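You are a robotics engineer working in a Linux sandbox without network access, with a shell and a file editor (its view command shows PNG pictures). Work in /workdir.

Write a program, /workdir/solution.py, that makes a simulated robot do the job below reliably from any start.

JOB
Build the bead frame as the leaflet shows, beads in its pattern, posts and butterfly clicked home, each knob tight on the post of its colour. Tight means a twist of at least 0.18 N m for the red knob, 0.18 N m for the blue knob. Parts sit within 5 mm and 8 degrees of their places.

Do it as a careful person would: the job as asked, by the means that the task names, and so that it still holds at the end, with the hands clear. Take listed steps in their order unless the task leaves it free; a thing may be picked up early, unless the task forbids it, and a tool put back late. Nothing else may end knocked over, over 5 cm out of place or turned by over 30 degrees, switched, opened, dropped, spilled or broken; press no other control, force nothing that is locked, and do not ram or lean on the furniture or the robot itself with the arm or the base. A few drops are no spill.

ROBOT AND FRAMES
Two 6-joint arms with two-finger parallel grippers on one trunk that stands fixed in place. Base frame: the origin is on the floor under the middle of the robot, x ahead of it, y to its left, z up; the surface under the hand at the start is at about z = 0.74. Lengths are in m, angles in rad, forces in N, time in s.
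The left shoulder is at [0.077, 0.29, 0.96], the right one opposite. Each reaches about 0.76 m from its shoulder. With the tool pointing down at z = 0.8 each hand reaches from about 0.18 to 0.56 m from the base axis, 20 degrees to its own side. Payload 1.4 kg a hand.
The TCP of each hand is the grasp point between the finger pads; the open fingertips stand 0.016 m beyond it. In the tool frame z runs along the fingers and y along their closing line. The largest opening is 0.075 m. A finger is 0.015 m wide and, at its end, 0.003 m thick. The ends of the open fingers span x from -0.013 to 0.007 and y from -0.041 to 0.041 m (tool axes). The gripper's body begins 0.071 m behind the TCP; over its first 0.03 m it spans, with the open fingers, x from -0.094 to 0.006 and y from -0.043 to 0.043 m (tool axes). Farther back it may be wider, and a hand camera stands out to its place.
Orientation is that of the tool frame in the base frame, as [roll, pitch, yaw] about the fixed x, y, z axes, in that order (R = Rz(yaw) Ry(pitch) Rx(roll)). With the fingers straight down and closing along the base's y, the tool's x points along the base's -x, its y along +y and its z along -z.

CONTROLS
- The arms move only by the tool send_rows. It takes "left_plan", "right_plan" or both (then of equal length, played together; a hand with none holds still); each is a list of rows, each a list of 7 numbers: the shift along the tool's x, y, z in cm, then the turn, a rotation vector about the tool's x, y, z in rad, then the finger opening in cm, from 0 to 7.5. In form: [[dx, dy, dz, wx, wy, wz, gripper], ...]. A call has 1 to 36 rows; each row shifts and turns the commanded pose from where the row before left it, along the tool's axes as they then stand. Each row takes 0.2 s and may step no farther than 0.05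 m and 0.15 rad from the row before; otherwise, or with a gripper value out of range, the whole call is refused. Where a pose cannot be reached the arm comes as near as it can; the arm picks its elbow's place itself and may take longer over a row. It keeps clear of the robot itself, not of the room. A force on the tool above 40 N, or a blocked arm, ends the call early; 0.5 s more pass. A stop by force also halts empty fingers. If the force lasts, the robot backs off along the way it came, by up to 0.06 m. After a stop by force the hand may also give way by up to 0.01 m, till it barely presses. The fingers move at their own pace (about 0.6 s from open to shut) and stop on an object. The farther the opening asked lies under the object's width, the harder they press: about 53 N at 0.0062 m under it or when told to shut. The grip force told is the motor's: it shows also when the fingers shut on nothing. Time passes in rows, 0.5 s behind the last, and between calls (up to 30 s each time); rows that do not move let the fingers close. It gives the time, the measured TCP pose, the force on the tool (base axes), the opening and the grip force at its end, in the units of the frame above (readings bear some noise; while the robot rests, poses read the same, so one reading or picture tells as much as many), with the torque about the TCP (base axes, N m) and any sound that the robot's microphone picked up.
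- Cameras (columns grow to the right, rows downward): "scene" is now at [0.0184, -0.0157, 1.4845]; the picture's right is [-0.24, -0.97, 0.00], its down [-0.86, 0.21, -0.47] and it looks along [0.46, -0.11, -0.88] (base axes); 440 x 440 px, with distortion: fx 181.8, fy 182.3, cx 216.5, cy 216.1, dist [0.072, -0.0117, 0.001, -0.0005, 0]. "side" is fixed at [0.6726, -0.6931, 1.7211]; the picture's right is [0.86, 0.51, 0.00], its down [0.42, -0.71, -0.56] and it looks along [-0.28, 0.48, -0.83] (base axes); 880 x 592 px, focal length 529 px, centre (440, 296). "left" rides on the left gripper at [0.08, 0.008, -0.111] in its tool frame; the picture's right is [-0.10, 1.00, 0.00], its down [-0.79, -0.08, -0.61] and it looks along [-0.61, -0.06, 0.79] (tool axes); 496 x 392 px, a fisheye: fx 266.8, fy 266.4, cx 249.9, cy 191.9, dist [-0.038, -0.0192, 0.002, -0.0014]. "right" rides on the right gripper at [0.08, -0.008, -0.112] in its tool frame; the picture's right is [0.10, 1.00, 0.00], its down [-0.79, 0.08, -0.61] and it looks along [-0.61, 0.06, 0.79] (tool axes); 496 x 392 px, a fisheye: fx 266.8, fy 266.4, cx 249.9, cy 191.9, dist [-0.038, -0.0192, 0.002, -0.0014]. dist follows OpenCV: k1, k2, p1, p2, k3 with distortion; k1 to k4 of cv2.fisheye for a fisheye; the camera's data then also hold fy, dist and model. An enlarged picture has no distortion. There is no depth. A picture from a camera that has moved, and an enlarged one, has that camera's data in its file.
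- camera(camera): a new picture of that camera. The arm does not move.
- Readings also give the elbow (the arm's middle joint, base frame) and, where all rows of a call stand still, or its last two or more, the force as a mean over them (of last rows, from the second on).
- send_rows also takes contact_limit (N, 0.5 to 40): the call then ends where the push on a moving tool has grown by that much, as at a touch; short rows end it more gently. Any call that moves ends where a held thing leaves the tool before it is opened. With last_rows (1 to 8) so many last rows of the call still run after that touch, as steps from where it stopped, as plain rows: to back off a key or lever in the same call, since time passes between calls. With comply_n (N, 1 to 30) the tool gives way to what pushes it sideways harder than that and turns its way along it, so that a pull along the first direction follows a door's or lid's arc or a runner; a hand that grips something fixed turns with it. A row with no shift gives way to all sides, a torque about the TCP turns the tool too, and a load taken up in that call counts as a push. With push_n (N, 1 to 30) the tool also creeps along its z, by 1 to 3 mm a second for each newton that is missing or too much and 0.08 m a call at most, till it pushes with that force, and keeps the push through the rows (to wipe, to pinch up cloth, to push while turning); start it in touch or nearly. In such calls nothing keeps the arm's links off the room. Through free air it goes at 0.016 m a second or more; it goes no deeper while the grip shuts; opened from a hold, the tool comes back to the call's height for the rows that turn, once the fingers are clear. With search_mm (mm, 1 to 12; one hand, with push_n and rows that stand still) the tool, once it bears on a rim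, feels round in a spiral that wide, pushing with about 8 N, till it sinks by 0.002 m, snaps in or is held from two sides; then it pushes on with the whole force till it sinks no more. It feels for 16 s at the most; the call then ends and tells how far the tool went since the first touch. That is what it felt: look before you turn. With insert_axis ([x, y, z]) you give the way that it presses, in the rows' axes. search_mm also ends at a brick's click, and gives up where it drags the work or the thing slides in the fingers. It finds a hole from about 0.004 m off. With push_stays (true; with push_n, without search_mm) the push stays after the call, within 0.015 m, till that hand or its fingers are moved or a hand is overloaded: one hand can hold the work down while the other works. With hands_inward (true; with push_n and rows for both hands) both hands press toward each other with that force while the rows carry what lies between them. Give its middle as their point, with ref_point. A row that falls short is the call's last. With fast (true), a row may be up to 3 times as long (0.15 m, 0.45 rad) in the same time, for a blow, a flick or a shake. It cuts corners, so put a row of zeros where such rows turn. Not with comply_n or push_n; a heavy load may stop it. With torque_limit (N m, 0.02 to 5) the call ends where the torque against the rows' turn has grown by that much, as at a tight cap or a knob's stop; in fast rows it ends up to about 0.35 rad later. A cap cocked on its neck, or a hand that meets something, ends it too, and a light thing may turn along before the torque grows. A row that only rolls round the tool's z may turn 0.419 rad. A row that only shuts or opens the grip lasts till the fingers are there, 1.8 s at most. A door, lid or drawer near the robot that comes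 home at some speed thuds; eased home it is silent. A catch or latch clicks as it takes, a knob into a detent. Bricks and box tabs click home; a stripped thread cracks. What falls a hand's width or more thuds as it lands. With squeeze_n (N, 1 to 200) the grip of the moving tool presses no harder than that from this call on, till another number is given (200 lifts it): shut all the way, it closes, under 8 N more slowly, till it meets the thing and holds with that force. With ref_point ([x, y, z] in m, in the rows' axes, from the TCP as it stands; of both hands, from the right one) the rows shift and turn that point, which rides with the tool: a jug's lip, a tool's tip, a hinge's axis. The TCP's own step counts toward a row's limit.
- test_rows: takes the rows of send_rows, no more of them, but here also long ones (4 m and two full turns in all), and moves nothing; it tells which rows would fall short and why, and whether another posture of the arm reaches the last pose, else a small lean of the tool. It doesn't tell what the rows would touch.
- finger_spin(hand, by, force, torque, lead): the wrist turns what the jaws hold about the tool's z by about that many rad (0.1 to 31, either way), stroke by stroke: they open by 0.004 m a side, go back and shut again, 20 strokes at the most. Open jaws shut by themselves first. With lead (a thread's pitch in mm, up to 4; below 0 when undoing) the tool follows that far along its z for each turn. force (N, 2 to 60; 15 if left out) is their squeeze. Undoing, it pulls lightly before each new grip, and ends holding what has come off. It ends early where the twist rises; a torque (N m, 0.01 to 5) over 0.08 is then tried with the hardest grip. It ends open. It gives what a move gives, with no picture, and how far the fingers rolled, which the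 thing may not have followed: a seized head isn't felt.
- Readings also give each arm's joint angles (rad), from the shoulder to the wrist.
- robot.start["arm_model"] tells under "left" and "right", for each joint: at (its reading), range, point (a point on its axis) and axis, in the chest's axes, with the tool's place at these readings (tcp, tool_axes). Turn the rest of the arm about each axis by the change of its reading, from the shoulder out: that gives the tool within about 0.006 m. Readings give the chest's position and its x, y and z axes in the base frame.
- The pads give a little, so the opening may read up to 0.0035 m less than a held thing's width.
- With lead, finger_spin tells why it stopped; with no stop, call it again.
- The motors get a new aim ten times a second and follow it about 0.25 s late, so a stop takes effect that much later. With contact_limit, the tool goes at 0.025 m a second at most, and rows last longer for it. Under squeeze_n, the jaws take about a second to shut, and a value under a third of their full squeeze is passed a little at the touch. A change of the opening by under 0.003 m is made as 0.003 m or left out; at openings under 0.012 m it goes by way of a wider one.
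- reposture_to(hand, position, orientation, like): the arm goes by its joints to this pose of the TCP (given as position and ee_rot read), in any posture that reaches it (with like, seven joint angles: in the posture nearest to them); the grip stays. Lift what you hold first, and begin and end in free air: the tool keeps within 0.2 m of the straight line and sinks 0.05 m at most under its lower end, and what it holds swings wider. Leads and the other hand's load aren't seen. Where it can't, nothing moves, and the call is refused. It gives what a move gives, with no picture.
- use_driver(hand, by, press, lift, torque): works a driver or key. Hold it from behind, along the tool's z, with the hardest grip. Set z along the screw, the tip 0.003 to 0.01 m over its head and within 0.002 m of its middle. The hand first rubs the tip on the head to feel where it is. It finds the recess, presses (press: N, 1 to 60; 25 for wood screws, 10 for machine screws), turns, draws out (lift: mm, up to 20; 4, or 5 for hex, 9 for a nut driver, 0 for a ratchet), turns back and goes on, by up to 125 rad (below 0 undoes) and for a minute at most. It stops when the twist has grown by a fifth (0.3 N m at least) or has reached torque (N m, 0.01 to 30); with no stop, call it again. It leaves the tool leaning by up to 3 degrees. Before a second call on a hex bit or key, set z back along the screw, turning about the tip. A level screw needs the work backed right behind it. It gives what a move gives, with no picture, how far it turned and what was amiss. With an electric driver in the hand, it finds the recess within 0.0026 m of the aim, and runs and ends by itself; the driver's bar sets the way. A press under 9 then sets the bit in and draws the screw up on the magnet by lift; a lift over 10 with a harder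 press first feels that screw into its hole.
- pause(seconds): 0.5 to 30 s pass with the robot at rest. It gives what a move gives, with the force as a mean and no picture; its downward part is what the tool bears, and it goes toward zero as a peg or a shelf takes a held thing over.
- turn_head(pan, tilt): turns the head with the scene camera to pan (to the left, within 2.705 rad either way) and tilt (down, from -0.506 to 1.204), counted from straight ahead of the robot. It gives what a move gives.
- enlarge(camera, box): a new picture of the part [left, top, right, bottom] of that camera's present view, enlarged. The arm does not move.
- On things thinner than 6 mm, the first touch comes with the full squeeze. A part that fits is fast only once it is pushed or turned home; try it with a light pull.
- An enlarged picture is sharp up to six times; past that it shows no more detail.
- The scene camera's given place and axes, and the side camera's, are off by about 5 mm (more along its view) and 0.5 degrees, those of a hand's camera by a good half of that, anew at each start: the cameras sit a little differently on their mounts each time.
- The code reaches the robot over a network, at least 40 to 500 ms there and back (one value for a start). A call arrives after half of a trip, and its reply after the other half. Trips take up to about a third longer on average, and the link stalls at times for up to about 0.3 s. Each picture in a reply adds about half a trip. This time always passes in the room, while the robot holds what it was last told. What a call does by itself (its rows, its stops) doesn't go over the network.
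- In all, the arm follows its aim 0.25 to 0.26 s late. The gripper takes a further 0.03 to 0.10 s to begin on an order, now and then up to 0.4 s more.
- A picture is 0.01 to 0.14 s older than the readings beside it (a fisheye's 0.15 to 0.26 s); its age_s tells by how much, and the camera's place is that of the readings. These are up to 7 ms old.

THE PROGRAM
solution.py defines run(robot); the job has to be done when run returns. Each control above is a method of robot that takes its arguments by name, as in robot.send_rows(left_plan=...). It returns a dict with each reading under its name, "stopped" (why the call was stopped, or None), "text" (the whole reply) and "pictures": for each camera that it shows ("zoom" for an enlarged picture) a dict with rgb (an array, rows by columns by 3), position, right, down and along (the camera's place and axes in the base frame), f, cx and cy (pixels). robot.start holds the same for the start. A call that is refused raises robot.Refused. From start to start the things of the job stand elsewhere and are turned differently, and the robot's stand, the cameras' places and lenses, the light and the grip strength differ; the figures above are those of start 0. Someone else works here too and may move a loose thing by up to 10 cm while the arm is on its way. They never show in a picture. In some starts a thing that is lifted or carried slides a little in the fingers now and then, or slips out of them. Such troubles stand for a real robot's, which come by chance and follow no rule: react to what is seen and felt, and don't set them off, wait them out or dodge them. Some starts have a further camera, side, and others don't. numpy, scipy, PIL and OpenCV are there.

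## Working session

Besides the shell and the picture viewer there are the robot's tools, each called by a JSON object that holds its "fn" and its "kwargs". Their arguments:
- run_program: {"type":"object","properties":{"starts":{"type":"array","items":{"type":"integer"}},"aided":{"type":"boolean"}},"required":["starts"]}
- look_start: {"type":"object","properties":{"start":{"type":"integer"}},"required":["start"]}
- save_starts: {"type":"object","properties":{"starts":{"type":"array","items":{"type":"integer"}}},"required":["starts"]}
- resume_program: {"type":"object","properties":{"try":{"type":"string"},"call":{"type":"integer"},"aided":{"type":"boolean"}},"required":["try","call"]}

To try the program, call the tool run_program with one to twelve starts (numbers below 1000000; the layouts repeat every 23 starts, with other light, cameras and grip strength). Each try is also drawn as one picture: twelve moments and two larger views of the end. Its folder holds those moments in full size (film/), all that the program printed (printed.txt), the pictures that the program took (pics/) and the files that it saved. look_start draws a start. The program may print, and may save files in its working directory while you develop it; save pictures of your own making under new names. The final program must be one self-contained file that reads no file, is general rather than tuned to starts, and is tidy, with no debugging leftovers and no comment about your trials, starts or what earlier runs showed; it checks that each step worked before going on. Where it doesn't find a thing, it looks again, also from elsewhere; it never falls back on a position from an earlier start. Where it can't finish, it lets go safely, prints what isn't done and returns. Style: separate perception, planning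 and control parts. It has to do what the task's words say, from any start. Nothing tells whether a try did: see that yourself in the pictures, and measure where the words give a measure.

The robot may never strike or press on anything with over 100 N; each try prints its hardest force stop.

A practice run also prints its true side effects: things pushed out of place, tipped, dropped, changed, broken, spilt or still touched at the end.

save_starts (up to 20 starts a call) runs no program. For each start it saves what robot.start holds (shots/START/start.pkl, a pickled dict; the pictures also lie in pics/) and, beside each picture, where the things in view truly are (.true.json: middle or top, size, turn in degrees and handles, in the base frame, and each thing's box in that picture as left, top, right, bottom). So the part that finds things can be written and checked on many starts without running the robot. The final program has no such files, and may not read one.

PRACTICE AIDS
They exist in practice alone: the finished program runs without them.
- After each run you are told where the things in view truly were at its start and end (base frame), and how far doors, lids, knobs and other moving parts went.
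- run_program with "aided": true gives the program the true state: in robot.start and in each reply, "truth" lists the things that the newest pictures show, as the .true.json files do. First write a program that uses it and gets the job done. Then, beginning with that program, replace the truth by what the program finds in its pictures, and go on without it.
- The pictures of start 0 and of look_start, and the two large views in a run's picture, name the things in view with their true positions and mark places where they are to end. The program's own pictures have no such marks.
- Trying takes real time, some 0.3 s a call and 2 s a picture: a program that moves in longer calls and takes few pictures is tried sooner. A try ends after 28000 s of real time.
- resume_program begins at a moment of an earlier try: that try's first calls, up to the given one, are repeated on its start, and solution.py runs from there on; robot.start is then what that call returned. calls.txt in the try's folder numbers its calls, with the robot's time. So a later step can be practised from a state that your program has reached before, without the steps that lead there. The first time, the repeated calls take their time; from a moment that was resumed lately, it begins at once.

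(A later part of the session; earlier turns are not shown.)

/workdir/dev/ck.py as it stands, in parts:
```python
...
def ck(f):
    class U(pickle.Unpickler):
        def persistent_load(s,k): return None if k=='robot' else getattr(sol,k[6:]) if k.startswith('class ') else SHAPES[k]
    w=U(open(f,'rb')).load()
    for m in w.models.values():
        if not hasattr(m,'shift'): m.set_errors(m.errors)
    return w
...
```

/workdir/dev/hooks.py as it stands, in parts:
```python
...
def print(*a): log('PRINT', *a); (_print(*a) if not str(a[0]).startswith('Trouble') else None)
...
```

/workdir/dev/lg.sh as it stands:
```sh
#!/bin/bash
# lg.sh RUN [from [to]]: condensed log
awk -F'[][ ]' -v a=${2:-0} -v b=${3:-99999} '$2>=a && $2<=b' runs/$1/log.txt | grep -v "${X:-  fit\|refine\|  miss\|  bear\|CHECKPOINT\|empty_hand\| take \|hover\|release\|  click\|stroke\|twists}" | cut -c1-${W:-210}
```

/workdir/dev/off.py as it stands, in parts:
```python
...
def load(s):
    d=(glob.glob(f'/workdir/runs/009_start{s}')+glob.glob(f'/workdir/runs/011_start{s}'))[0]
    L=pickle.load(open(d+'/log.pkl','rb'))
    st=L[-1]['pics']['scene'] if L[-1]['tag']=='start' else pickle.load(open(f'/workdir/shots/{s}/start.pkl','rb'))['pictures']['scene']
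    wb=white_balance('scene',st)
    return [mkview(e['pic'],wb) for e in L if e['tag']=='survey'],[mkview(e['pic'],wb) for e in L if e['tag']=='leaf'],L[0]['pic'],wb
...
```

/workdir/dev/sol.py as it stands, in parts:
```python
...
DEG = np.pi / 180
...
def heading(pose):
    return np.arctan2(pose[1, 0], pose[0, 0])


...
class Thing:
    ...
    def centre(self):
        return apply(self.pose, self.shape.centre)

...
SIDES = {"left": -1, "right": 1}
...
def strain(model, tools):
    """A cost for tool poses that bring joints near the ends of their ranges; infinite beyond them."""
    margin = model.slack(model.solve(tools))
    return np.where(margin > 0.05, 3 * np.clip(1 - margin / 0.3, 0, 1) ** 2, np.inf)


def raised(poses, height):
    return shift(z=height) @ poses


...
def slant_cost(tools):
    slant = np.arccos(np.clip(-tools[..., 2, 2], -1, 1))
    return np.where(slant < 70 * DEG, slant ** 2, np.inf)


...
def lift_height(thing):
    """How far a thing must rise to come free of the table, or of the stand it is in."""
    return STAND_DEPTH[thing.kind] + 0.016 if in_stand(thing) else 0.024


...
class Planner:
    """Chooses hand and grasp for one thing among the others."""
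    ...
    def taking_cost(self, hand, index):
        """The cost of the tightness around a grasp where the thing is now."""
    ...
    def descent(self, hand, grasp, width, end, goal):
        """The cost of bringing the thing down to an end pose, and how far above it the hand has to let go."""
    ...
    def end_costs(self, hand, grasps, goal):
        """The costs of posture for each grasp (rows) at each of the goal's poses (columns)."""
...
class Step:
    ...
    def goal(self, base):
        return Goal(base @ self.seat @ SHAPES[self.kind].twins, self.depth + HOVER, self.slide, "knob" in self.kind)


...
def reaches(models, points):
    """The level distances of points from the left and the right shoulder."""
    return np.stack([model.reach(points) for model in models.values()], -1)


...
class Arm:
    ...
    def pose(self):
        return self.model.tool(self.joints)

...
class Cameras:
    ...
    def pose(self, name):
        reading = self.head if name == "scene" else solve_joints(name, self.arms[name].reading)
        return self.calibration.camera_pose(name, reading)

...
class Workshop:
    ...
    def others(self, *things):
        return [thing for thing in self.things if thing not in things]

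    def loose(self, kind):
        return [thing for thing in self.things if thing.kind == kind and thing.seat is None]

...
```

```bash
cd /workdir/dev && cat > /tmp/b1.py <<'E'
from ck import *
import sys
w=ck('/workdir/runs/'+sys.argv[1])
for t in w.things: 
    if t.seat is None: print(t.kind,t.centre.round(3),round(heading(t.pose)/DEG),reaches(w.models,t.centre).round(3))
th=w.loose('butterfly')[0]; step=w.steps[-1]; goal=step.goal(w.base.pose)
print('goal',goal.poses[0][:3,3],reaches(w.models,goal.poses[0][:3,3]))
p=Planner(w.models,th,w.others(th))
tools=th.pose@p.grasps
for hand in SIDES:
    m=w.models[hand]
    c=p.costs+slant_cost(tools)
    u=np.flatnonzero(np.isfinite(c))
    s=np.maximum(*(strain(m,raised(tools[u],h)) for h in (0,lift_height(th))))
    e=p.end_costs(hand,p.grasps[u],goal)
    for k,i in enumerate(u):
        if p.costs[i] in (0,1.0) and (np.isfinite(s[k]) or np.isfinite(e[k]).any()):
            g=p.grasps[i]
            print(hand,p.widths[i],'z',g[:3,2].round(2),'y',g[:3,1].round(1),'pick %.1f'%s[k],'tk %.1f'%(p.taking_cost(hand,i) if np.isfinite(s[k]) else 99),'end',e[k].round(1),[round(p.descent(hand,g,p.widths[i],goal.poses[j],goal)[0],1) if np.isfinite(e[k,j]) else '-' for j in range(2)])
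E
PYTHONPATH=.:$PYTHONPATH python3 /tmp/b1.py 038_start77/ck1574.pkl | cut -c1-150 | head -90
```

```text
leaflet [ 0.65  -0.348  0.871] 0 [0.876 0.596]
stand [ 0.471 -0.059  0.755] -87 [0.546 0.476]
stand [ 0.454 -0.726  0.755] 97 [1.101 0.596]
butterfly [ 0.46  -0.79   0.788] 96 [1.163 0.649]
base [ 0.365 -0.334  0.761] 91 [0.704 0.312]
goal [ 0.366  -0.3345  0.9239] [0.7053 0.3132]
right 0.015 z [ 0.  0. -1.] y [0. 1. 0.] pick inf tk 99.0 end [1.2 1.3] [np.float64(0.0), np.float64(0.0)]
right 0.015 z [-0.09  0.   -1.  ] y [0. 1. 0.] pick inf tk 99.0 end [1.  1.5] [np.float64(0.0), np.float64(0.0)]
right 0.015 z [-0.17  0.   -0.98] y [0. 1. 0.] pick inf tk 99.0 end [0.9 1.8] [np.float64(0.0), np.float64(0.0)]
right 0.015 z [-0.26  0.   -0.97] y [0. 1. 0.] pick inf tk 99.0 end [0.8 inf] [np.float64(0.0), '-']
right 0.015 z [-0.34  0.   -0.94] y [0. 1. 0.] pick inf tk 99.0 end [0.8 inf] [np.float64(0.0), '-']
right 0.015 z [-0.42  0.   -0.91] y [0. 1. 0.] pick inf tk 99.0 end [0.9 inf] [np.float64(0.0), '-']
right 0.015 z [-0.5   0.   -0.87] y [0. 1. 0.] pick inf tk 99.0 end [1.1 inf] [np.float64(0.0), '-']
right 0.015 z [-0.57  0.   -0.82] y [0. 1. 0.] pick inf tk 99.0 end [1.3 inf] [np.float64(0.0), '-']
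right 0.015 z [-0.64  0.   -0.77] y [0. 1. 0.] pick inf tk 99.0 end [1.6 inf] [np.float64(1.7), '-']
right 0.015 z [-0.71  0.   -0.71] y [0. 1. 0.] pick inf tk 99.0 end [ 2. inf] [inf, '-']
right 0.015 z [-0.77  0.   -0.64] y [0. 1. 0.] pick inf tk 99.0 end [2.5 inf] [inf, '-']
right 0.015 z [ 0.64  0.   -0.77] y [0. 1. 0.] pick inf tk 99.0 end [inf 2.1] ['-', inf]
right 0.015 z [ 0.57  0.   -0.82] y [0. 1. 0.] pick inf tk 99.0 end [inf 1.7] ['-', np.float64(0.0)]
right 0.015 z [ 0.5   0.   -0.87] y [0. 1. 0.] pick inf tk 99.0 end [inf 1.4] ['-', np.float64(0.0)]
right 0.015 z [ 0.42  0.   -0.91] y [0. 1. 0.] pick inf tk 99.0 end [inf 1.1] ['-', np.float64(0.0)]
right 0.015 z [ 0.34  0.   -0.94] y [0. 1. 0.] pick inf tk 99.0 end [inf  1.] ['-', np.float64(0.0)]
right 0.015 z [ 0.26  0.   -0.97] y [0. 1. 0.] pick inf tk 99.0 end [inf  1.] ['-', np.float64(0.0)]
right 0.015 z [ 0.17  0.   -0.98] y [0. 1. 0.] pick inf tk 99.0 end [1.8 1. ] [inf, np.float64(0.0)]
right 0.015 z [ 0.09  0.   -1.  ] y [0. 1. 0.] pick inf tk 99.0 end [1.4 1.1] [np.float64(0.0), np.float64(0.0)]
right 0.015 z [ 0.  0. -1.] y [ 0. -1.  0.] pick inf tk 99.0 end [1.3 1.2] [np.float64(0.0), np.float64(0.0)]
right 0.015 z [ 0.09  0.   -1.  ] y [ 0. -1.  0.] pick inf tk 99.0 end [1.5 1. ] [np.float64(0.0), np.float64(0.0)]
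right 0.015 z [ 0.17  0.   -0.98] y [ 0. -1.  0.] pick inf tk 99.0 end [1.8 0.9] [np.float64(0.0), np.float64(0.0)]
right 0.015 z [ 0.26  0.   -0.97] y [ 0. -1.  0.] pick inf tk 99.0 end [inf 0.8] ['-', np.float64(0.0)]
right 0.015 z [ 0.34  0.   -0.94] y [ 0. -1.  0.] pick inf tk 99.0 end [inf 0.8] ['-', np.float64(0.0)]
right 0.015 z [ 0.42  0.   -0.91] y [ 0. -1.  0.] pick inf tk 99.0 end [inf 0.9] ['-', np.float64(0.0)]
right 0.015 z [ 0.5   0.   -0.87] y [ 0. -1.  0.] pick inf tk 99.0 end [inf 1.1] ['-', np.float64(0.0)]
right 0.015 z [ 0.57  0.   -0.82] y [ 0. -1.  0.] pick inf tk 99.0 end [inf 1.3] ['-', np.float64(0.0)]
right 0.015 z [ 0.64  0.   -0.77] y [ 0. -1.  0.] pick inf tk 99.0 end [inf 1.6] ['-', np.float64(1.7)]
right 0.015 z [ 0.71  0.   -0.71] y [ 0. -1.  0.] pick inf tk 99.0 end [inf  2.] ['-', inf]
right 0.015 z [ 0.77  0.   -0.64] y [ 0. -1.  0.] pick inf tk 99.0 end [inf 2.5] ['-', inf]
right 0.015 z [-0.94  0.   -0.34] y [ 0. -1.  0.] pick 0.0 tk inf end [inf inf] ['-', '-']
right 0.015 z [-0.91  0.   -0.42] y [ 0. -1.  0.] pick 0.0 tk inf end [inf inf] ['-', '-']
right 0.015 z [-0.87  0.   -0.5 ] y [ 0. -1.  0.] pick 0.0 tk inf end [inf inf] ['-', '-']
right 0.015 z [-0.82  0.   -0.57] y [ 0. -1.  0.] pick 0.0 tk 0.5 end [inf inf] ['-', '-']
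right 0.015 z [-0.77  0.   -0.64] y [ 0. -1.  0.] pick 0.0 tk 0.0 end [inf inf] ['-', '-']
right 0.015 z [-0.64  0.   -0.77] y [ 0. -1.  0.] pick inf tk 99.0 end [2.1 inf] [inf, '-']
right 0.015 z [-0.57  0.   -0.82] y [ 0. -1.  0.] pick inf tk 99.0 end [1.7 inf] [np.float64(0.0), '-']
right 0.015 z [-0.5   0.   -0.87] y [ 0. -1.  0.] pick inf tk 99.0 end [1.4 inf] [np.float64(0.0), '-']
right 0.015 z [-0.42  0.   -0.91] y [ 0. -1.  0.] pick inf tk 99.0 end [1.1 inf] [np.float64(0.0), '-']
right 0.015 z [-0.34  0.   -0.94] y [ 0. -1.  0.] pick inf tk 99.0 end [ 1. inf] [np.float64(0.0), '-']
right 0.015 z [-0.26  0.   -0.97] y [ 0. -1.  0.] pick inf tk 99.0 end [ 1. inf] [np.float64(0.0), '-']
right 0.015 z [-0.17  0.   -0.98] y [ 0. -1.  0.] pick inf tk 99.0 end [1.  1.8] [np.float64(0.0), inf]
right 0.015 z [-0.09  0.   -1.  ] y [ 0. -1.  0.] pick inf tk 99.0 end [1.1 1.4] [np.float64(0.0), np.float64(0.0)]
right 0.064 z [ 0.   -0.82 -0.57] y [1. 0. 0.] pick inf tk 99.0 end [2.5 inf] [np.float64(0.0), '-']
right 0.064 z [ 0.   -0.77 -0.64] y [1. 0. 0.] pick inf tk 99.0 end [1.5 inf] [np.float64(0.0), '-']
right 0.064 z [ 0.   -0.71 -0.71] y [1. 0. 0.] pick inf tk 99.0 end [0.8 inf] [np.float64(0.0), '-']
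right 0.064 z [ 0.   -0.64 -0.77] y [1. 0. 0.] pick inf tk 99.0 end [0.5 inf] [np.float64(0.0), '-']
right 0.064 z [ 0.   -0.57 -0.82] y [1. 0. 0.] pick inf tk 99.0 end [0.4 inf] [np.float64(0.0), '-']
right 0.064 z [ 0.   -0.5  -0.87] y [1. 0. 0.] pick inf tk 99.0 end [0.3 inf] [np.float64(0.0), '-']
right 0.064 z [ 0.   -0.42 -0.91] y [1. 0. 0.] pick inf tk 99.0 end [0.2 inf] [np.float64(0.0), '-']
right 0.064 z [ 0.   -0.34 -0.94] y [1. 0. 0.] pick inf tk 99.0 end [0.1 inf] [np.float64(0.0), '-']
right 0.064 z [ 0.   -0.26 -0.97] y [1. 0. 0.] pick inf tk 99.0 end [0.1 inf] [np.float64(0.0), '-']
right 0.064 z [ 0.   -0.17 -0.98] y [1. 0. 0.] pick inf tk 99.0 end [0.2 inf] [np.float64(0.0), '-']
right 0.064 z [ 0.   -0.09 -1.  ] y [1. 0. 0.] pick inf tk 99.0 end [1.1 inf] [np.float64(0.0), '-']
right 0.064 z [ 0.    0.82 -0.57] y [-1.  0.  0.] pick inf tk 99.0 end [inf 2.5] ['-', np.float64(0.0)]
right 0.064 z [ 0.    0.77 -0.64] y [-1.  0.  0.] pick inf tk 99.0 end [inf 1.5] ['-', np.float64(0.0)]
right 0.064 z [ 0.    0.71 -0.71] y [-1.  0.  0.] pick inf tk 99.0 end [inf 0.8] ['-', np.float64(0.0)]
right 0.064 z [ 0.    0.64 -0.77] y [-1.  0.  0.] pick inf tk 99.0 end [inf 0.5] ['-', np.float64(0.0)]
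right 0.064 z [ 0.    0.57 -0.82] y [-1.  0.  0.] pick inf tk 99.0 end [inf 0.4] ['-', np.float64(0.0)]
right 0.064 z [ 0.    0.5  -0.87] y [-1.  0.  0.] pick inf tk 99.0 end [inf 0.3] ['-', np.float64(0.0)]
right 0.064 z [ 0.    0.42 -0.91] y [-1.  0.  0.] pick inf tk 99.0 end [inf 0.2] ['-', np.float64(0.0)]
right 0.064 z [ 0.    0.34 -0.94] y [-1.  0.  0.] pick inf tk 99.0 end [inf 0.1] ['-', np.float64(0.0)]
right 0.064 z [ 0.    0.26 -0.97] y [-1.  0.  0.] pick inf tk 99.0 end [inf 0.1] ['-', np.float64(0.0)]
right 0.064 z [ 0.    0.17 -0.98] y [-1.  0.  0.] pick inf tk 99.0 end [inf 0.2] ['-', np.float64(0.0)]
right 0.064 z [ 0.    0.09 -1.  ] y [-1.  0.  0.] pick inf tk 99.0 end [inf 1.1] ['-', np.float64(0.0)]
```

```bash
cd /workdir && X=CHECKP W=200 dev/lg.sh 038_start74 1340 1500 | grep -v "  fit\|refine" | head -70
```

```text
[1345 1613s]   twists [ 0.    0.    0.01  0.04  0.03  0.01  0.02  0.02 -0.02 -0.01  0.02  0.    0.01 -0.01 -0.04  0.    0.04  0.02  0.01 -0.04  0.04  0.13  0.06  0.22  0.33  0.47]
[1352 1616s] RESULT blue knob (-1.7 0.1 0.7 | 0.0 0.0 0.0)
[1352 1616s] BUILD 17 butterfly
[1352 1616s] empty_hand
[1352 1616s]   plan right butterfly [ 0.579 -0.585  0.788] slant 40 cost 1.0 to [0.352 0.007 0.925]
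[1352 1616s] take right
[1365 1631s] hover right butterfly
[1374 1640s]   miss (-0.8 -0.3 27.7 | -0.2 0.1 -0.1)
[1378 1641s]   miss (-0.6 3.6 24.9 | -0.0 -0.0 -0.7)
[1383 1642s]   miss (-1.6 -1.1 18.9 | -0.3 -0.1 0.0)
[1386 1645s]   miss (2.2 1.0 22.7 | 0.1 -0.7 -0.1)
[1388 1649s]   bear (-1.2 3.0 8.3 | 0.0 0.0 0.0)
[1389 1650s]   bear (-1.1 2.9 8.2 | 0.0 0.0 0.0)
[1390 1667s]   call send_rows right {'push_n': 8, 'search_mm': 4} F [0.6, 0.2, 10.7] w 0.0129 the right tool went since the first touch: [0.0003, -0.0004, -0.0003]
[1391 1668s]   bear (1.6 3.1 6.9 | 0.0 0.0 0.0)
[1392 1670s]   bear (1.6 3.1 6.8 | 0.0 0.0 0.0)
[1392 1670s] LEARNED [-0.7296  8.     -5.314 ]
[1404 1677s]   miss (-1.6 -0.3 25.0 | -1.0 0.3 -0.2)
[1408 1678s]   miss (-2.1 -0.0 24.5 | -1.1 0.3 -0.2)
[1412 1681s]   miss (0.4 -0.8 22.1 | -0.4 -0.2 -0.2)
[1416 1683s]   miss (0.7 -0.7 22.2 | -0.4 -0.2 -0.1)
[1418 1687s]   bear (-1.2 -0.3 9.9 | 0.0 0.0 0.0)
[1419 1689s]   bear (-1.3 0.3 10.1 | 0.0 0.0 0.0)
[1420 1706s]   call send_rows right {'push_n': 8, 'search_mm': 4} F [-5.1, 0.8, 7.5] w 0.0129 the right tool went since the first touch: [0.0007, 0.0012, -0.0019]
[1421 1707s]   bear (3.2 1.1 6.1 | 0.0 0.0 0.0)
[1422 1708s]   bear (3.0 1.3 6.1 | 0.0 0.0 0.0)
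[1422 1708s] LEARNED [-0.5998  7.9593 -2.8926]
[1435 1714s]   miss (-0.7 -1.9 23.1 | -1.0 0.1 -0.1)
[1441 1717s]   miss (1.5 0.4 25.4 | -0.7 -0.3 -0.2)
[1446 1719s]   miss (-0.0 -1.0 22.1 | -0.8 -0.1 -0.2)
[1451 1721s]   miss (-0.2 -1.8 21.3 | -0.8 -0.2 -0.2)
[1453 1726s]   bear (0.5 2.0 11.7 | 0.0 0.0 0.0)
[1454 1728s]   bear (0.4 2.3 11.4 | 0.0 0.0 0.0)
[1455 1744s]   call send_rows right {'push_n': 8, 'search_mm': 4} F [-0.8, 9.3, 11.5] w 0.0129 the right tool went since the first touch: [0.0017, -0.0019, -0.0011]
[1456 1746s]   bear (5.6 -1.5 8.9 | 0.0 0.0 0.0)
[1456 1746s] LEARNED [-0.4951  4.9222 -1.4723]
[1469 1753s]   miss (1.0 1.2 22.9 | -1.7 0.1 0.0)
[1474 1755s]   miss (0.4 -0.9 22.3 | -5.3 -0.1 -0.2)
[1478 1758s]   miss (-1.0 -0.3 21.7 | -1.5 -0.2 0.3)
[1482 1759s]   miss (-0.3 1.2 21.3 | -1.3 -0.1 -0.0)
[1484 1763s]   bear (-1.7 0.1 15.5 | 0.0 0.0 0.0)
[1485 1766s]   bear (-1.6 0.6 15.5 | 0.0 0.0 0.0)
[1486 1783s]   call send_rows right {'push_n': 8, 'search_mm': 4} F [-3.5, -6.0, 10.5] w 0.0122 the right tool went since the first touch: [0.0026, 0.0008, -0.0063]
[1487 1784s]   bear (1.8 3.0 8.0 | 0.0 0.0 0.0)
[1487 1784s] LEARNED [ 0.174  -4.9136  1.4441]
[1496 1790s] PRINT Trouble: the butterfly does not go in.
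[1496 1790s] recover
[1497 1791s] look_again
```

```bash
cd /workdir && X=CHECKP W=200 dev/lg.sh 038_start71 1195 1376 | grep -v "  fit\|refine" | head -70
```

```text
[1199 1492s] RESULT blue knob (-0.2 2.3 0.2 | 0.0 0.0 0.0)
[1199 1492s] BUILD 17 butterfly
[1199 1492s] empty_hand
[1199 1492s] PRINT Trouble: no butterfly is within reach.
[1199 1492s] recover
[1200 1495s] look_again
[1209 1498s]   gone [] new [] missing [] base [ 0.3767 -0.2936] -91.9
[1209 1498s] BUILD 17 butterfly
[1209 1498s] empty_hand
[1209 1498s]   plan right butterfly [ 0.465 -0.716  0.788] slant 45 cost 3.2 to [ 0.377 -0.294  0.925]
[1209 1498s] take right
[1222 1516s] hover right butterfly
[1237 1524s]   miss (-0.9 -0.1 27.9 | 0.2 0.3 -0.6)
[1244 1526s]   miss (0.1 1.0 24.2 | -0.1 -0.1 0.1)
[1250 1530s]   miss (0.2 -0.0 22.2 | -0.1 -0.2 0.2)
[1251 1534s]   bear (5.7 -0.2 5.9 | 0.0 0.0 0.0)
[1252 1536s]   bear (6.9 -0.7 5.9 | 0.0 0.0 0.0)
[1253 1537s]   bear (10.9 -0.3 1.6 | 0.0 0.0 0.0)
[1254 1539s]   bear (13.6 -0.9 0.7 | 0.0 0.0 0.0)
[1256 1542s]   click 9 (12.4 -0.2 -1.1 | 0.0 0.0 0.0)
[1258 1545s]   click 13 (10.5 -0.8 -4.1 | 0.0 0.0 0.0)
[1260 1548s]   click 17 (7.6 -0.8 -8.2 | 0.0 0.0 0.0)
[1262 1551s]   click 21 (6.9 -0.6 -9.6 | 0.0 0.0 0.0)
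[1264 1554s]   click 25 (6.9 -0.3 -10.8 | 0.0 0.0 0.0)
[1265 1556s]   call send_rows right {} F [-7.2, 0.3, 7.9] w 0.0635 stops so far: 1 / stopped in row 4 (right hand): the arm was blocked; the commanded pose is now the measured one
[1266 1557s]   call send_rows right {'push_n': 30} F [-8.4, 0.0, 17.8] w 0.0635 stops so far: 1
[1266 1557s]   click 30 (44.4 -2.2 -4.7 | 0.0 0.0 0.0)
[1267 1558s]   call send_rows right {} F [-7.0, 0.8, 16.1] w 0.0635 stops so far: 1
[1268 1560s]   call send_rows right {'push_n': 1} F [-6.3, 0.4, 9.2] w 0.0635 stops so far: 1
[1269 1562s]   call send_rows right {} F [0.5, 0.9, -2.1] w 0.0635 stops so far: 1
[1269 1562s] PRINT Trouble: the butterfly has not clicked home.
[1269 1562s] recover
[1270 1563s]   call send_rows right {} F [0.7, -0.6, -3.7] w 0.0635 stops so far: 1
[1270 1563s] look_again
[1271 1565s]   call send_rows right {} F [-2.0, 2.2, -3.9] w 0.0635 stops so far: 1
[1279 1565s]   gone [] new [] missing [] base [ 0.3768 -0.2936] -91.8
[1279 1565s] BUILD 17 butterfly
[1281 1565s] hover right butterfly
[1282 1573s]   call send_rows right {} F [1.7, -0.7, 2.0] w 0.0635 stops so far: 1
[1289 1576s]   call send_rows right {} F [3.3, 0.2, 1.7] w 0.0635 stops so far: 1
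[1290 1577s]   call send_rows right {} F [-2.1, 1.4, -0.1] w 0.0635 stops so far: 1
[1293 1577s]   miss (-1.1 1.0 28.6 | 0.3 0.1 0.2)
[1294 1579s]   call send_rows right {} F [-0.7, -1.1, 2.7] w 0.0635 stops so far: 1
[1298 1579s]   miss (-0.5 0.5 24.9 | 0.3 0.3 -0.4)
[1299 1582s]   call send_rows right {} F [2.5, -0.1, 1.3] w 0.0635 stops so far: 1
[1303 1582s]   miss (-0.0 0.3 19.9 | 0.1 -0.3 0.1)
[1304 1585s]   call send_rows right {'push_n': 5} F [0.6, -0.8, 5.8] w 0.0635 stops so far: 1
[1304 1585s]   bear (8.3 0.5 6.3 | 0.0 0.0 0.0)
[1305 1587s]   call send_rows right {'push_n': 5} F [0.6, 0.7, 5.1] w 0.0635 stops so far: 1
[1305 1587s]   bear (11.4 -0.4 5.1 | 0.0 0.0 0.0)
[1306 1588s]   call send_rows right {'push_n': 5} F [0.1, -0.4, 6.1] w 0.0635 stops so far: 1
[1306 1588s]   bear (12.5 -0.2 4.3 | 0.0 0.0 0.0)
[1307 1590s]   call send_rows right {'push_n': 9} F [-0.2, -0.7, 7.2] w 0.0635 stops so far: 1
[1307 1590s]   bear (18.3 -0.8 2.0 | 0.0 0.0 0.0)
[1308 1591s]   call send_rows right {'push_n': 9} F [1.0, -0.1, 8.1] w 0.0635 stops so far: 1
[1308 1591s]   bear (22.0 -0.5 -0.2 | 0.0 0.0 0.0)
[1309 1592s]   call send_rows right {'push_n': 9} F [2.3, -1.3, 7.8] w 0.0635 stops so far: 1
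[1309 1592s]   bear (25.3 -0.8 -2.3 | 0.0 0.0 0.0)
[1310 1594s]   call send_rows right {'push_n': 9} F [2.1, -1.9, 8.6] w 0.0635 stops so far: 1
[1310 1594s]   bear (27.2 -0.9 -3.9 | 0.0 0.0 0.0)
[1311 1595s]   call send_rows right {'push_n': 9} F [1.7, -1.9, 8.1] w 0.0635 stops so far: 1
[1311 1595s]   bear (29.7 -1.2 -5.5 | 0.0 0.0 0.0)
[1312 1597s]   call send_rows right {} F [7.3, -1.7, 10.4] w 0.0635 stops so far: 1
[1313 1598s]   call send_rows right {'push_n': 9} F [6.3, -0.2, 11.3] w 0.0635 stops so far: 1
[1313 1598s]   click 9 (26.9 -0.9 -8.9 | 0.0 0.0 0.0)
[1314 1600s]   call send_rows right {} F [9.2, -1.9, 11.4] w 0.0635 stops so far: 1
[1315 1602s]   call send_rows right {'push_n': 13} F [7.6, -3.1, 14.7] w 0.0635 stops so far: 1
[1315 1602s]   click 13 (22.6 -0.8 -14.7 | 0.0 0.0 0.0)
[1316 1603s]   call send_rows right {} F [7.3, -3.9, 10.5] w 0.0635 stops so far: 1
[1317 1605s]   call send_rows right {'push_n': 17} F [7.1, -4.2, 14.6] w 0.0635 stops so far: 1
```

```bash
cd /workdir && X=CHECKP W=200 dev/lg.sh 038_start74 1352 1392 | grep "  fit\|refine"; ls runs/038_start74/ | grep "^[fr]13[5-9]" | tr '\n' ' '; cat dev/mont.py
```

```text
[1352 1616s]   fit blue knob 1 (-1.7 0.1 0.7 | -0.1 0.0 -26.1) sup 0.89 mer 0.87 n 54
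[1356 1623s]   fit butterfly 1 (-1.8 -4.7 -1.7 | 0.0 0.2 6.3) sup 0.93 mer 0.90 n 103
[1359 1624s]   fit butterfly 1 (0.2 -1.3 1.1 | -0.1 0.3 -0.8) sup 0.95 mer 0.91 n 88
[1368 1637s]   fit butterfly 1 (-0.7 -0.6 2.2 | 0.8 -0.7 -0.7) sup 0.90 mer 0.89 n 79
[1369 1637s]   fit base 1 (-0.4 -2.2 0.9 | 0.0 0.5 0.1) sup 0.99 mer 0.99 n 253
[1370 1637s]   refine base 1 (-0.1 -0.2 0.2 | 0.0 0.0 -0.0) sup 0.99 mer 0.99 n 193 z 0.7411
[1374 1640s]   refine base 1 (0.1 0.4 -0.0 | 0.1 -0.0 0.0) sup 0.99 mer 0.99 n 172 z 0.7410
[1377 1641s]   refine base 1 (0.2 -0.4 0.1 | -0.0 0.0 -0.1) sup 0.98 mer 0.98 n 174 z 0.7412
[1378 1641s]   fit butterfly 1 (-0.5 3.3 0.4 | 0.2 -0.2 -0.6) sup 0.91 mer 0.90 n 74
[1383 1642s]   refine base 3 (1.8 -0.3 0.0 | -0.0 -0.1 -0.3) sup 1.00 mer 1.00 n 420 z 0.7412
[1386 1645s]   refine base 1 (-0.6 -0.4 -0.2 | 0.0 0.0 0.1) sup 0.99 mer 0.99 n 170 z 0.7410
f1352_blueknob.jpg f1356_butterfly.jpg f1359_butterfly.jpg f1368_butterfly.jpg f1369_base.jpg f1378_butterfly.jpg f1396_butterfly.jpg f1397_base.jpg r1351_base.jpg r1370_base.jpg r1374_base.jpg r1377_base.jpg r1383_base.jpg r1386_base.jpg import sys
from PIL import Image, ImageDraw
def mont(fs,out='/tmp/m1.png',cols=3,h=496,labels=None):
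    ims=[(Image.open(f).convert('RGB') if isinstance(f,str) else Image.fromarray(f)) for f in fs]
    ims=[im.resize((int(im.width*h/im.height),h),Image.LANCZOS) for im in ims]
    rows=[ims[i:i+cols] for i in range(0,len(ims),cols)]
    W=Image.new('RGB',(max(sum(i.width for i in r) for r in rows),h*len(rows)))
    k=0
    for j,r in enumerate(rows):
        x=0
        for im in r:
            W.paste(im,(x,j*h))
            t=labels[k] if labels else (fs[k].split('/')[-1] if isinstance(fs[k],str) else str(k))
            d=ImageDraw.Draw(W); d.rectangle((x,j*h,x+6*len(t)+4,j*h+12),fill='black'); d.text((x+2,j*h),t,fill='yellow')
            x+=im.width;k+=1
    W.save(out)
if __name__=='__main__':
    mont(sys.argv[3:],cols=int(sys.argv[1]),h=int(sys.argv[2]))
```

```bash
cd /workdir/runs/038_start74 && python3 ../../dev/mont.py 3 420 f1359_butterfly.jpg f1368_butterfly.jpg f1369_base.jpg f1378_butterfly.jpg r1377_base.jpg f1396_butterfly.jpg
```

```text
(no output)
```

View /tmp/m1.png

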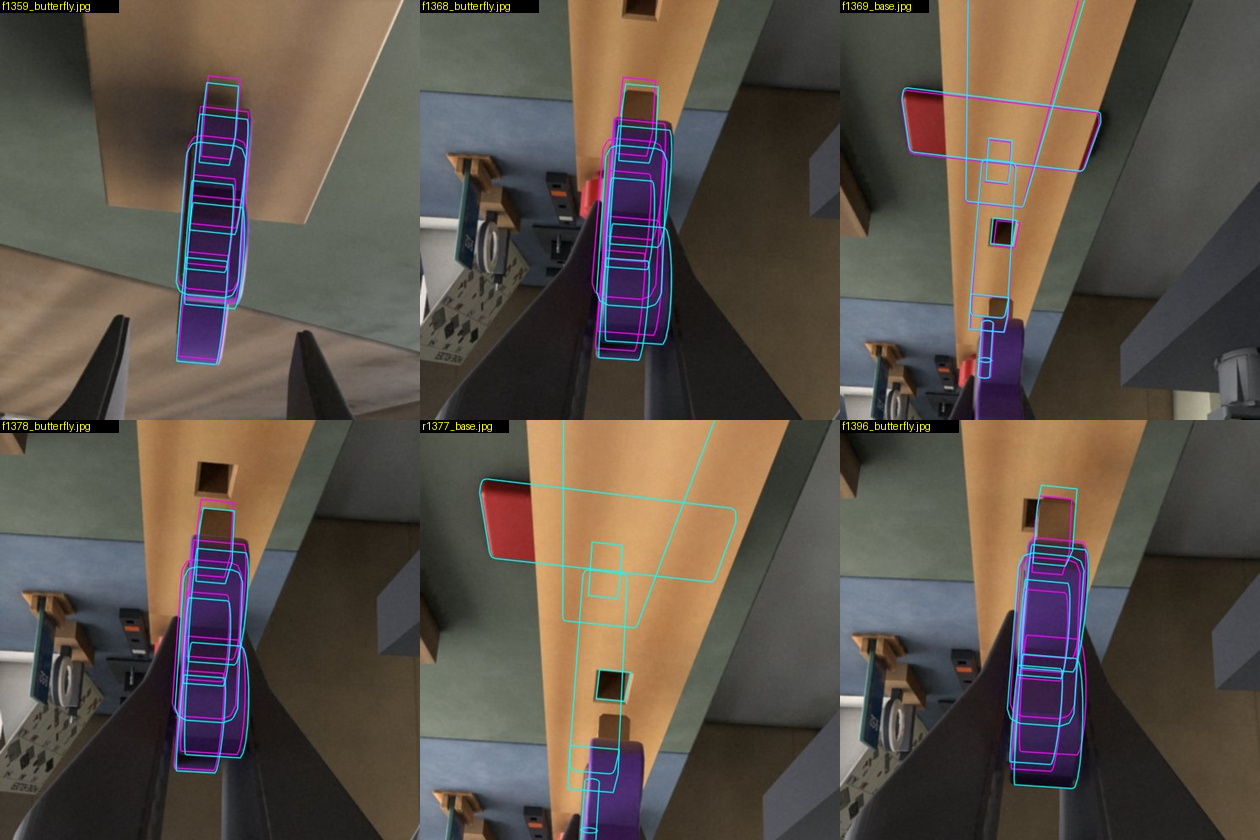

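```bash
cd /workdir && for r in 038_start80 038_start79 036_start24 035_start66; do echo == $r; n=$(grep -a "BUILD 17" runs/$r/log.txt | head -1 | sed 's/^\[\([0-9]*\).*/\1/'); X=CHECKP W=150 dev/lg.sh $r $n 9999 | grep "plan\|bear\|click\|snap\|RESULT\|LEARN\|fit butt"; done; ls shots | head; python3 -c "
import json;d=json.load(open('shots/1/pics/000_side.png.true.json')) if False else None" ; ls shots/1 shots/1/pics | head -20
```

```text
== 038_start80
[1477 2485s] RESULT blue knob (-0.6 1.8 1.1 | 0.0 0.0 0.0)
[1477 2485s]   plan right butterfly [ 0.531 -0.533  0.788] slant 25 cost 0.4 to [0.337 0.012 0.926]
[1481 2496s]   fit butterfly 1 (1.2 -0.4 1.6 | -0.1 0.1 -0.3) sup 1.00 mer 1.00 n 100
[1483 2498s]   fit butterfly 1 (-1.3 -1.1 0.6 | -0.0 0.1 -0.3) sup 0.97 mer 0.95 n 105
[1492 2515s]   fit butterfly 1 (0.5 -1.1 0.0 | -0.5 -0.1 -0.1) sup 0.91 mer 0.88 n 83
[1502 2524s]   fit butterfly 1 (0.3 0.7 0.0 | -1.1 -0.2 -0.3) sup 0.92 mer 0.88 n 74
[1503 2530s]   bear (0.1 0.8 0.6 | 0.0 0.0 0.0)
[1504 2532s]   bear (0.2 0.9 0.4 | 0.0 0.0 0.0)
[1506 2535s]   click 9 (-0.3 0.5 -1.0 | 0.0 0.0 0.0)
[1508 2539s]   click 13 (0.1 -0.0 -1.7 | 0.0 0.0 0.0)
[1509 2540s]   call send_rows right {} F [1.4, 2.2, 17.9] w 0.013 heard: snap
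[1510 2542s]   click 17 (-0.1 -0.7 -3.5 | 0.0 0.0 0.0)
[1517 2550s]   fit butterfly 1 (0.1 1.0 -1.3 | 0.0 -0.3 0.5) sup 0.98 mer 0.95 n 108
[1517 2550s] RESULT butterfly (-0.1 1.0 -1.3 | 0.0 0.0 0.0)
== 038_start79
[1289 1621s] RESULT blue knob (-1.4 0.6 0.8 | 0.0 0.0 0.0)
[1289 1621s]   plan right butterfly [ 0.478 -0.588  0.788] slant 15 cost 1.2 to [ 0.291 -0.314  0.926]
[1292 1627s]   fit butterfly 1 (-0.4 0.0 0.0 | -0.0 -0.3 0.2) sup 0.97 mer 0.96 n 146
[1294 1628s]   fit butterfly 1 (0.1 -0.0 -0.8 | -0.1 0.1 0.1) sup 0.97 mer 0.97 n 155
[1303 1638s]   fit butterfly 1 (-0.4 0.1 1.5 | 0.1 0.4 -0.2) sup 0.80 mer 0.81 n 136
[1303 1638s]   fit butterfly 1 (-0.6 0.1 1.6 | 0.1 0.5 -0.1) sup 0.82 mer 0.82 n 136
[1303 1638s]   fit butterfly 1 (-0.6 0.1 1.6 | 0.1 0.5 -0.1) sup 0.82 mer 0.82 n 136
[1321 1646s]   fit butterfly 1 (-0.3 -0.2 0.3 | -0.0 0.0 -0.1) sup 0.82 mer 0.82 n 133
[1321 1646s]   fit butterfly 1 (-0.3 -0.2 0.4 | -0.0 0.0 -0.1) sup 0.80 mer 0.81 n 133
[1321 1646s]   fit butterfly 1 (-0.3 -0.2 0.4 | -0.0 0.0 -0.1) sup 0.79 mer 0.80 n 132
[1328 1654s]   bear (-0.2 1.3 0.7 | 0.0 0.0 0.0)
[1329 1655s]   bear (0.2 1.0 0.1 | 0.0 0.0 0.0)
[1331 1658s]   click 9 (-0.5 0.9 -0.5 | 0.0 0.0 0.0)
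[1333 1661s]   click 13 (-1.1 0.1 -0.9 | 0.0 0.0 0.0)
[1335 1664s]   call send_rows right {'push_n': 17} F [0.8, 0.4, 17.6] w 0.0633 heard: snap
[1335 1664s]   click 17 (-2.4 1.0 -2.4 | 0.0 0.0 0.0)
[1345 1669s]   fit butterfly 1 (-0.3 -0.1 -0.0 | 0.1 0.0 0.5) sup 0.99 mer 0.99 n 162
[1345 1669s] RESULT butterfly (-0.3 -0.1 -0.0 | 0.0 0.0 0.0)
== 036_start24
[1464 1887s] RESULT blue knob (-1.4 1.1 0.4 | 0.0 0.0 0.0)
[1464 1887s]   plan right butterfly [ 0.594 -0.504  0.788] slant 25 cost 1.5 to [0.365 0.013 0.925]
[1468 1899s]   fit butterfly 1 (-3.2 1.0 0.1 | -0.0 -0.0 0.1) sup 0.97 mer 0.97 n 172
[1470 1901s]   fit butterfly 1 (-0.0 0.1 0.3 | -0.1 0.0 -0.1) sup 0.93 mer 0.93 n 169
[1478 1913s]   fit butterfly 1 (0.4 -0.1 0.6 | 0.2 0.1 -0.4) sup 0.75 mer 0.75 n 138
[1478 1913s]   fit butterfly 1 (0.4 -0.1 0.6 | 0.2 0.1 -0.4) sup 0.75 mer 0.75 n 138
[1478 1913s]   fit butterfly 1 (0.5 -0.1 0.6 | 0.3 0.1 -0.4) sup 0.76 mer 0.76 n 142
[1495 1921s]   fit butterfly 1 (-0.0 -0.1 -0.0 | -0.0 0.1 -0.1) sup 0.74 mer 0.75 n 135
[1495 1921s]   fit butterfly 1 (-0.1 -0.1 0.0 | 0.0 0.1 -0.1) sup 0.74 mer 0.74 n 135
[1495 1921s]   fit butterfly 1 (-0.1 -0.1 0.0 | 0.0 0.1 -0.1) sup 0.74 mer 0.74 n 135
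[1496 1927s]   bear (-0.3 -0.4 0.0 | 0.0 0.0 0.0)
[1497 1929s]   bear (-0.2 -0.5 0.0 | 0.0 0.0 0.0)
[1499 1932s]   click 9 (0.5 -0.8 -1.5 | 0.0 0.0 0.0)
[1501 1935s]   click 13 (-0.1 -1.1 -2.2 | 0.0 0.0 0.0)
[1503 1938s]   click 17 (-0.2 -1.8 -3.0 | 0.0 0.0 0.0)
[1505 1941s]   call send_rows right {'push_n': 21} F [-0.9, 0.3, 20.5] w 0.0636 heard: snap
[1505 1941s]   click 21 (-1.9 -3.2 -5.9 | 0.0 0.0 0.0)
[1515 1947s]   fit butterfly 1 (-1.0 -0.7 0.7 | 0.1 -0.1 0.4) sup 0.90 mer 0.90 n 174
[1515 1947s] RESULT butterfly (-1.0 -0.7 0.7 | 0.0 0.0 0.0)
== 035_start66
[1571 1634s] RESULT blue knob (-0.9 1.0 1.0 | 0.0 0.0 0.0)
[1571 1634s]   plan right butterfly [ 0.65  -0.42   0.788] slant 35 cost 1.8 to [0.347 0.004 0.925]
[1574 1640s]   fit butterfly 1 (4.1 0.1 -2.2 | -0.1 -0.0 -0.1) sup 0.67 mer 0.69 n 158
[1574 1640s]   fit butterfly 1 (4.8 0.0 -2.7 | -0.1 -0.1 -0.1) sup 0.69 mer 0.72 n 155
[1576 1642s]   fit butterfly 1 (0.7 2.2 -0.7 | -0.1 0.0 0.0) sup 0.65 mer 0.68 n 159
[1576 1642s]   fit butterfly 1 (0.4 2.1 -0.6 | -0.1 0.2 -0.0) sup 0.66 mer 0.70 n 158
[1584 1653s]   fit butterfly 1 (-2.0 0.4 -1.0 | -0.5 -0.2 0.4) sup 0.65 mer 0.66 n 167
[1584 1653s]   fit butterfly 1 (-1.8 0.3 -0.8 | -0.6 -1.3 0.3) sup 0.62 mer 0.64 n 171
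[1584 1653s]   fit butterfly 1 (-1.6 0.4 -0.8 | -0.6 -1.6 0.3) sup 0.59 mer 0.61 n 170
[1601 1659s]   fit butterfly 1 (-0.5 -0.5 0.4 | -0.5 -0.0 0.0) sup 0.64 mer 0.66 n 168
[1601 1659s]   fit butterfly 1 (-0.1 -0.5 0.7 | -0.5 -1.8 0.0) sup 0.62 mer 0.64 n 170
[1601 1659s]   fit butterfly 1 (-0.4 -0.5 0.7 | -0.5 -1.5 0.0) sup 0.61 mer 0.63 n 172
[1602 1665s]   bear (2.0 0.7 -1.8 | 0.0 0.0 0.0)
[1603 1666s]   bear (2.2 0.6 -1.9 | 0.0 0.0 0.0)
[1605 1669s]   click 9 (1.5 0.7 -3.4 | 0.0 0.0 0.0)
[1607 1672s]   click 13 (0.7 0.6 -4.3 | 0.0 0.0 0.0)
[1609 1674s]   click 17 (-0.5 -0.4 -5.0 | 0.0 0.0 0.0)
[1610 1676s]   call send_rows right {} F [-0.3, 0.3, 18.5] w 0.0633 heard: snap
[1611 1677s]   click 21 (-1.9 -1.7 -8.0 | 0.0 0.0 0.0)
[1620 1683s]   fit butterfly 1 (-0.1 -0.5 -0.4 | 0.1 -0.1 -0.8) sup 0.62 mer 0.65 n 181
[1620 1683s]   fit butterfly 1 (0.1 -0.5 -0.5 | 0.2 -0.2 -0.6) sup 0.63 mer 0.66 n 180
[1620 1683s] RESULT butterfly (-0.1 -0.6 -0.4 | 0.0 0.0 0.0)
0
1
10
11
12
13
14
15
16
17
shots/1:
pics
start.pkl

shots/1/pics:
000_left.json
000_left.png
000_left.true.json
000_right.json
000_right.png
000_right.true.json
000_scene.json
000_scene.png
000_scene.true.json
000_side.json
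000_side.png
000_side.true.json
```

```bash
cd /workdir && X=CHECKP W=220 dev/lg.sh 038_start83 0 140 | grep -v "refine" | head -50; ls runs/038_start83/ | tr '\n' ' '
```

```text
[18 18s] PRINT Trouble: the leaflet's pattern or the base is not to be made out.
[34 50s] PRINT Trouble: the leaflet's pattern or the base is not to be made out.
[50 80s] calibrate 
[87 192s]   calibrated 13 ('left', [2.2, -1.2, -0.9, 2.2, -2.2, 1.0], [3.0, 21.0, -9.0]) ('right', [-2.8, -1.8, -0.4, -1.9, 0.2, -3.0], [4.0, 12.0, -4.0])
[87 192s] look_again
[96 204s]   fit base 1 (-15.5 13.5 -0.4 | -0.0 -0.0 3.8) sup 0.04 mer 0.05 n 225
[96 204s]   fit base 1 (-60.0 10.7 0.4 | 0.0 0.0 -0.1) sup 0.91 mer 0.90 n 222
[96 204s]   gone [('rail', [0.316, -0.343, 0.754]), ('stand', [0.597, 0.243, 0.755]), ('red post', [0.52, -0.324, 0.834]), ('blue post', [0.532, -0.392, 0.834]), ('cube', [0.471, 0.314, 0.758]), ('cube', [0.319, 0.304, 0
[96 204s] set_up_base
[96 204s] empty_hand
[96 204s]   plan left drum [0.401 0.211 0.758] slant 0 cost 3.6 to [0.34 0.38 0.74]
[96 204s] take left
[100 244s]   fit drum 1 (5.8 -2.2 0.6 | -0.3 -0.1 -0.2) sup 0.95 mer 0.96 n 155
[103 245s]   fit drum 1 (0.3 0.5 -0.2 | -0.3 0.0 0.2) sup 0.97 mer 0.98 n 157
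[109 253s] put_down left 
[112 260s]   fit drum 1 (5.5 2.9 -0.7 | 0.5 -0.4 0.0) sup 0.94 mer 0.94 n 112
[119 267s]   fit drum 1 (0.2 -1.4 2.0 | 0.1 -0.4 -0.1) sup 0.90 mer 0.90 n 157
[119 267s]   plan right cube [ 0.377 -0.096  0.758] slant 15 cost 1.2 to [ 0.38 -0.42  0.74]
[119 267s] take right
[123 278s]   fit cube 1 (-0.3 -4.6 0.1 | 0.2 -0.0 -1.4) sup 0.00 mer 0.00 n 188
[123 278s]   fit cube 1 (44.0 -6.4 2.2 | -0.0 -0.1 32.4) sup 0.00 mer 0.00 n 57
[123 278s] PRINT Trouble: the cube is not where it was seen.
[123 278s] recover
[124 279s] look_again
[133 285s]   fit base 1 (0.0 0.0 0.4 | 0.0 0.0 0.0) sup 0.92 mer 0.91 n 222
[133 285s]   gone [] new [] missing [] base [ 0.4401 -0.069 ] -92.9
[133 285s] set_up_base
[133 285s] empty_hand
[133 285s]   plan right cube [ 0.377 -0.096  0.758] slant 40 cost 2.1 to [ 0.38 -0.44  0.74]
[133 285s] take right
[137 299s]   fit cube 1 (5.3 -6.7 6.4 | -0.0 -0.0 -1.5) sup 0.15 mer 0.17 n 158
[137 299s]   fit cube 1 (-1.5 -9.8 -0.9 | 0.0 -0.0 7.8) sup 0.00 mer 0.00 n 164
[137 299s] PRINT Trouble: the cube is not where it was seen.
[137 299s] recover
[138 301s] look_again
calls.txt f0096_base.jpg f0100_drum.jpg f0103_drum.jpg f0112_drum.jpg f0119_drum.jpg f0123_cube.jpg f0133_base.jpg f0137_cube.jpg f0147_base.jpg f0150_cube.jpg f0160_base.jpg f0164_cube.jpg f0174_base.jpg f0177_cube.jpg f0187_base.jpg f0191_cube.jpg film film.png log.txt pics printed.txt solution.py t0096_top.jpg t0133_top.jpg t0147_top.jpg t0160_top.jpg t0174_top.jpg t0187_top.jpg trace.txt 
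```

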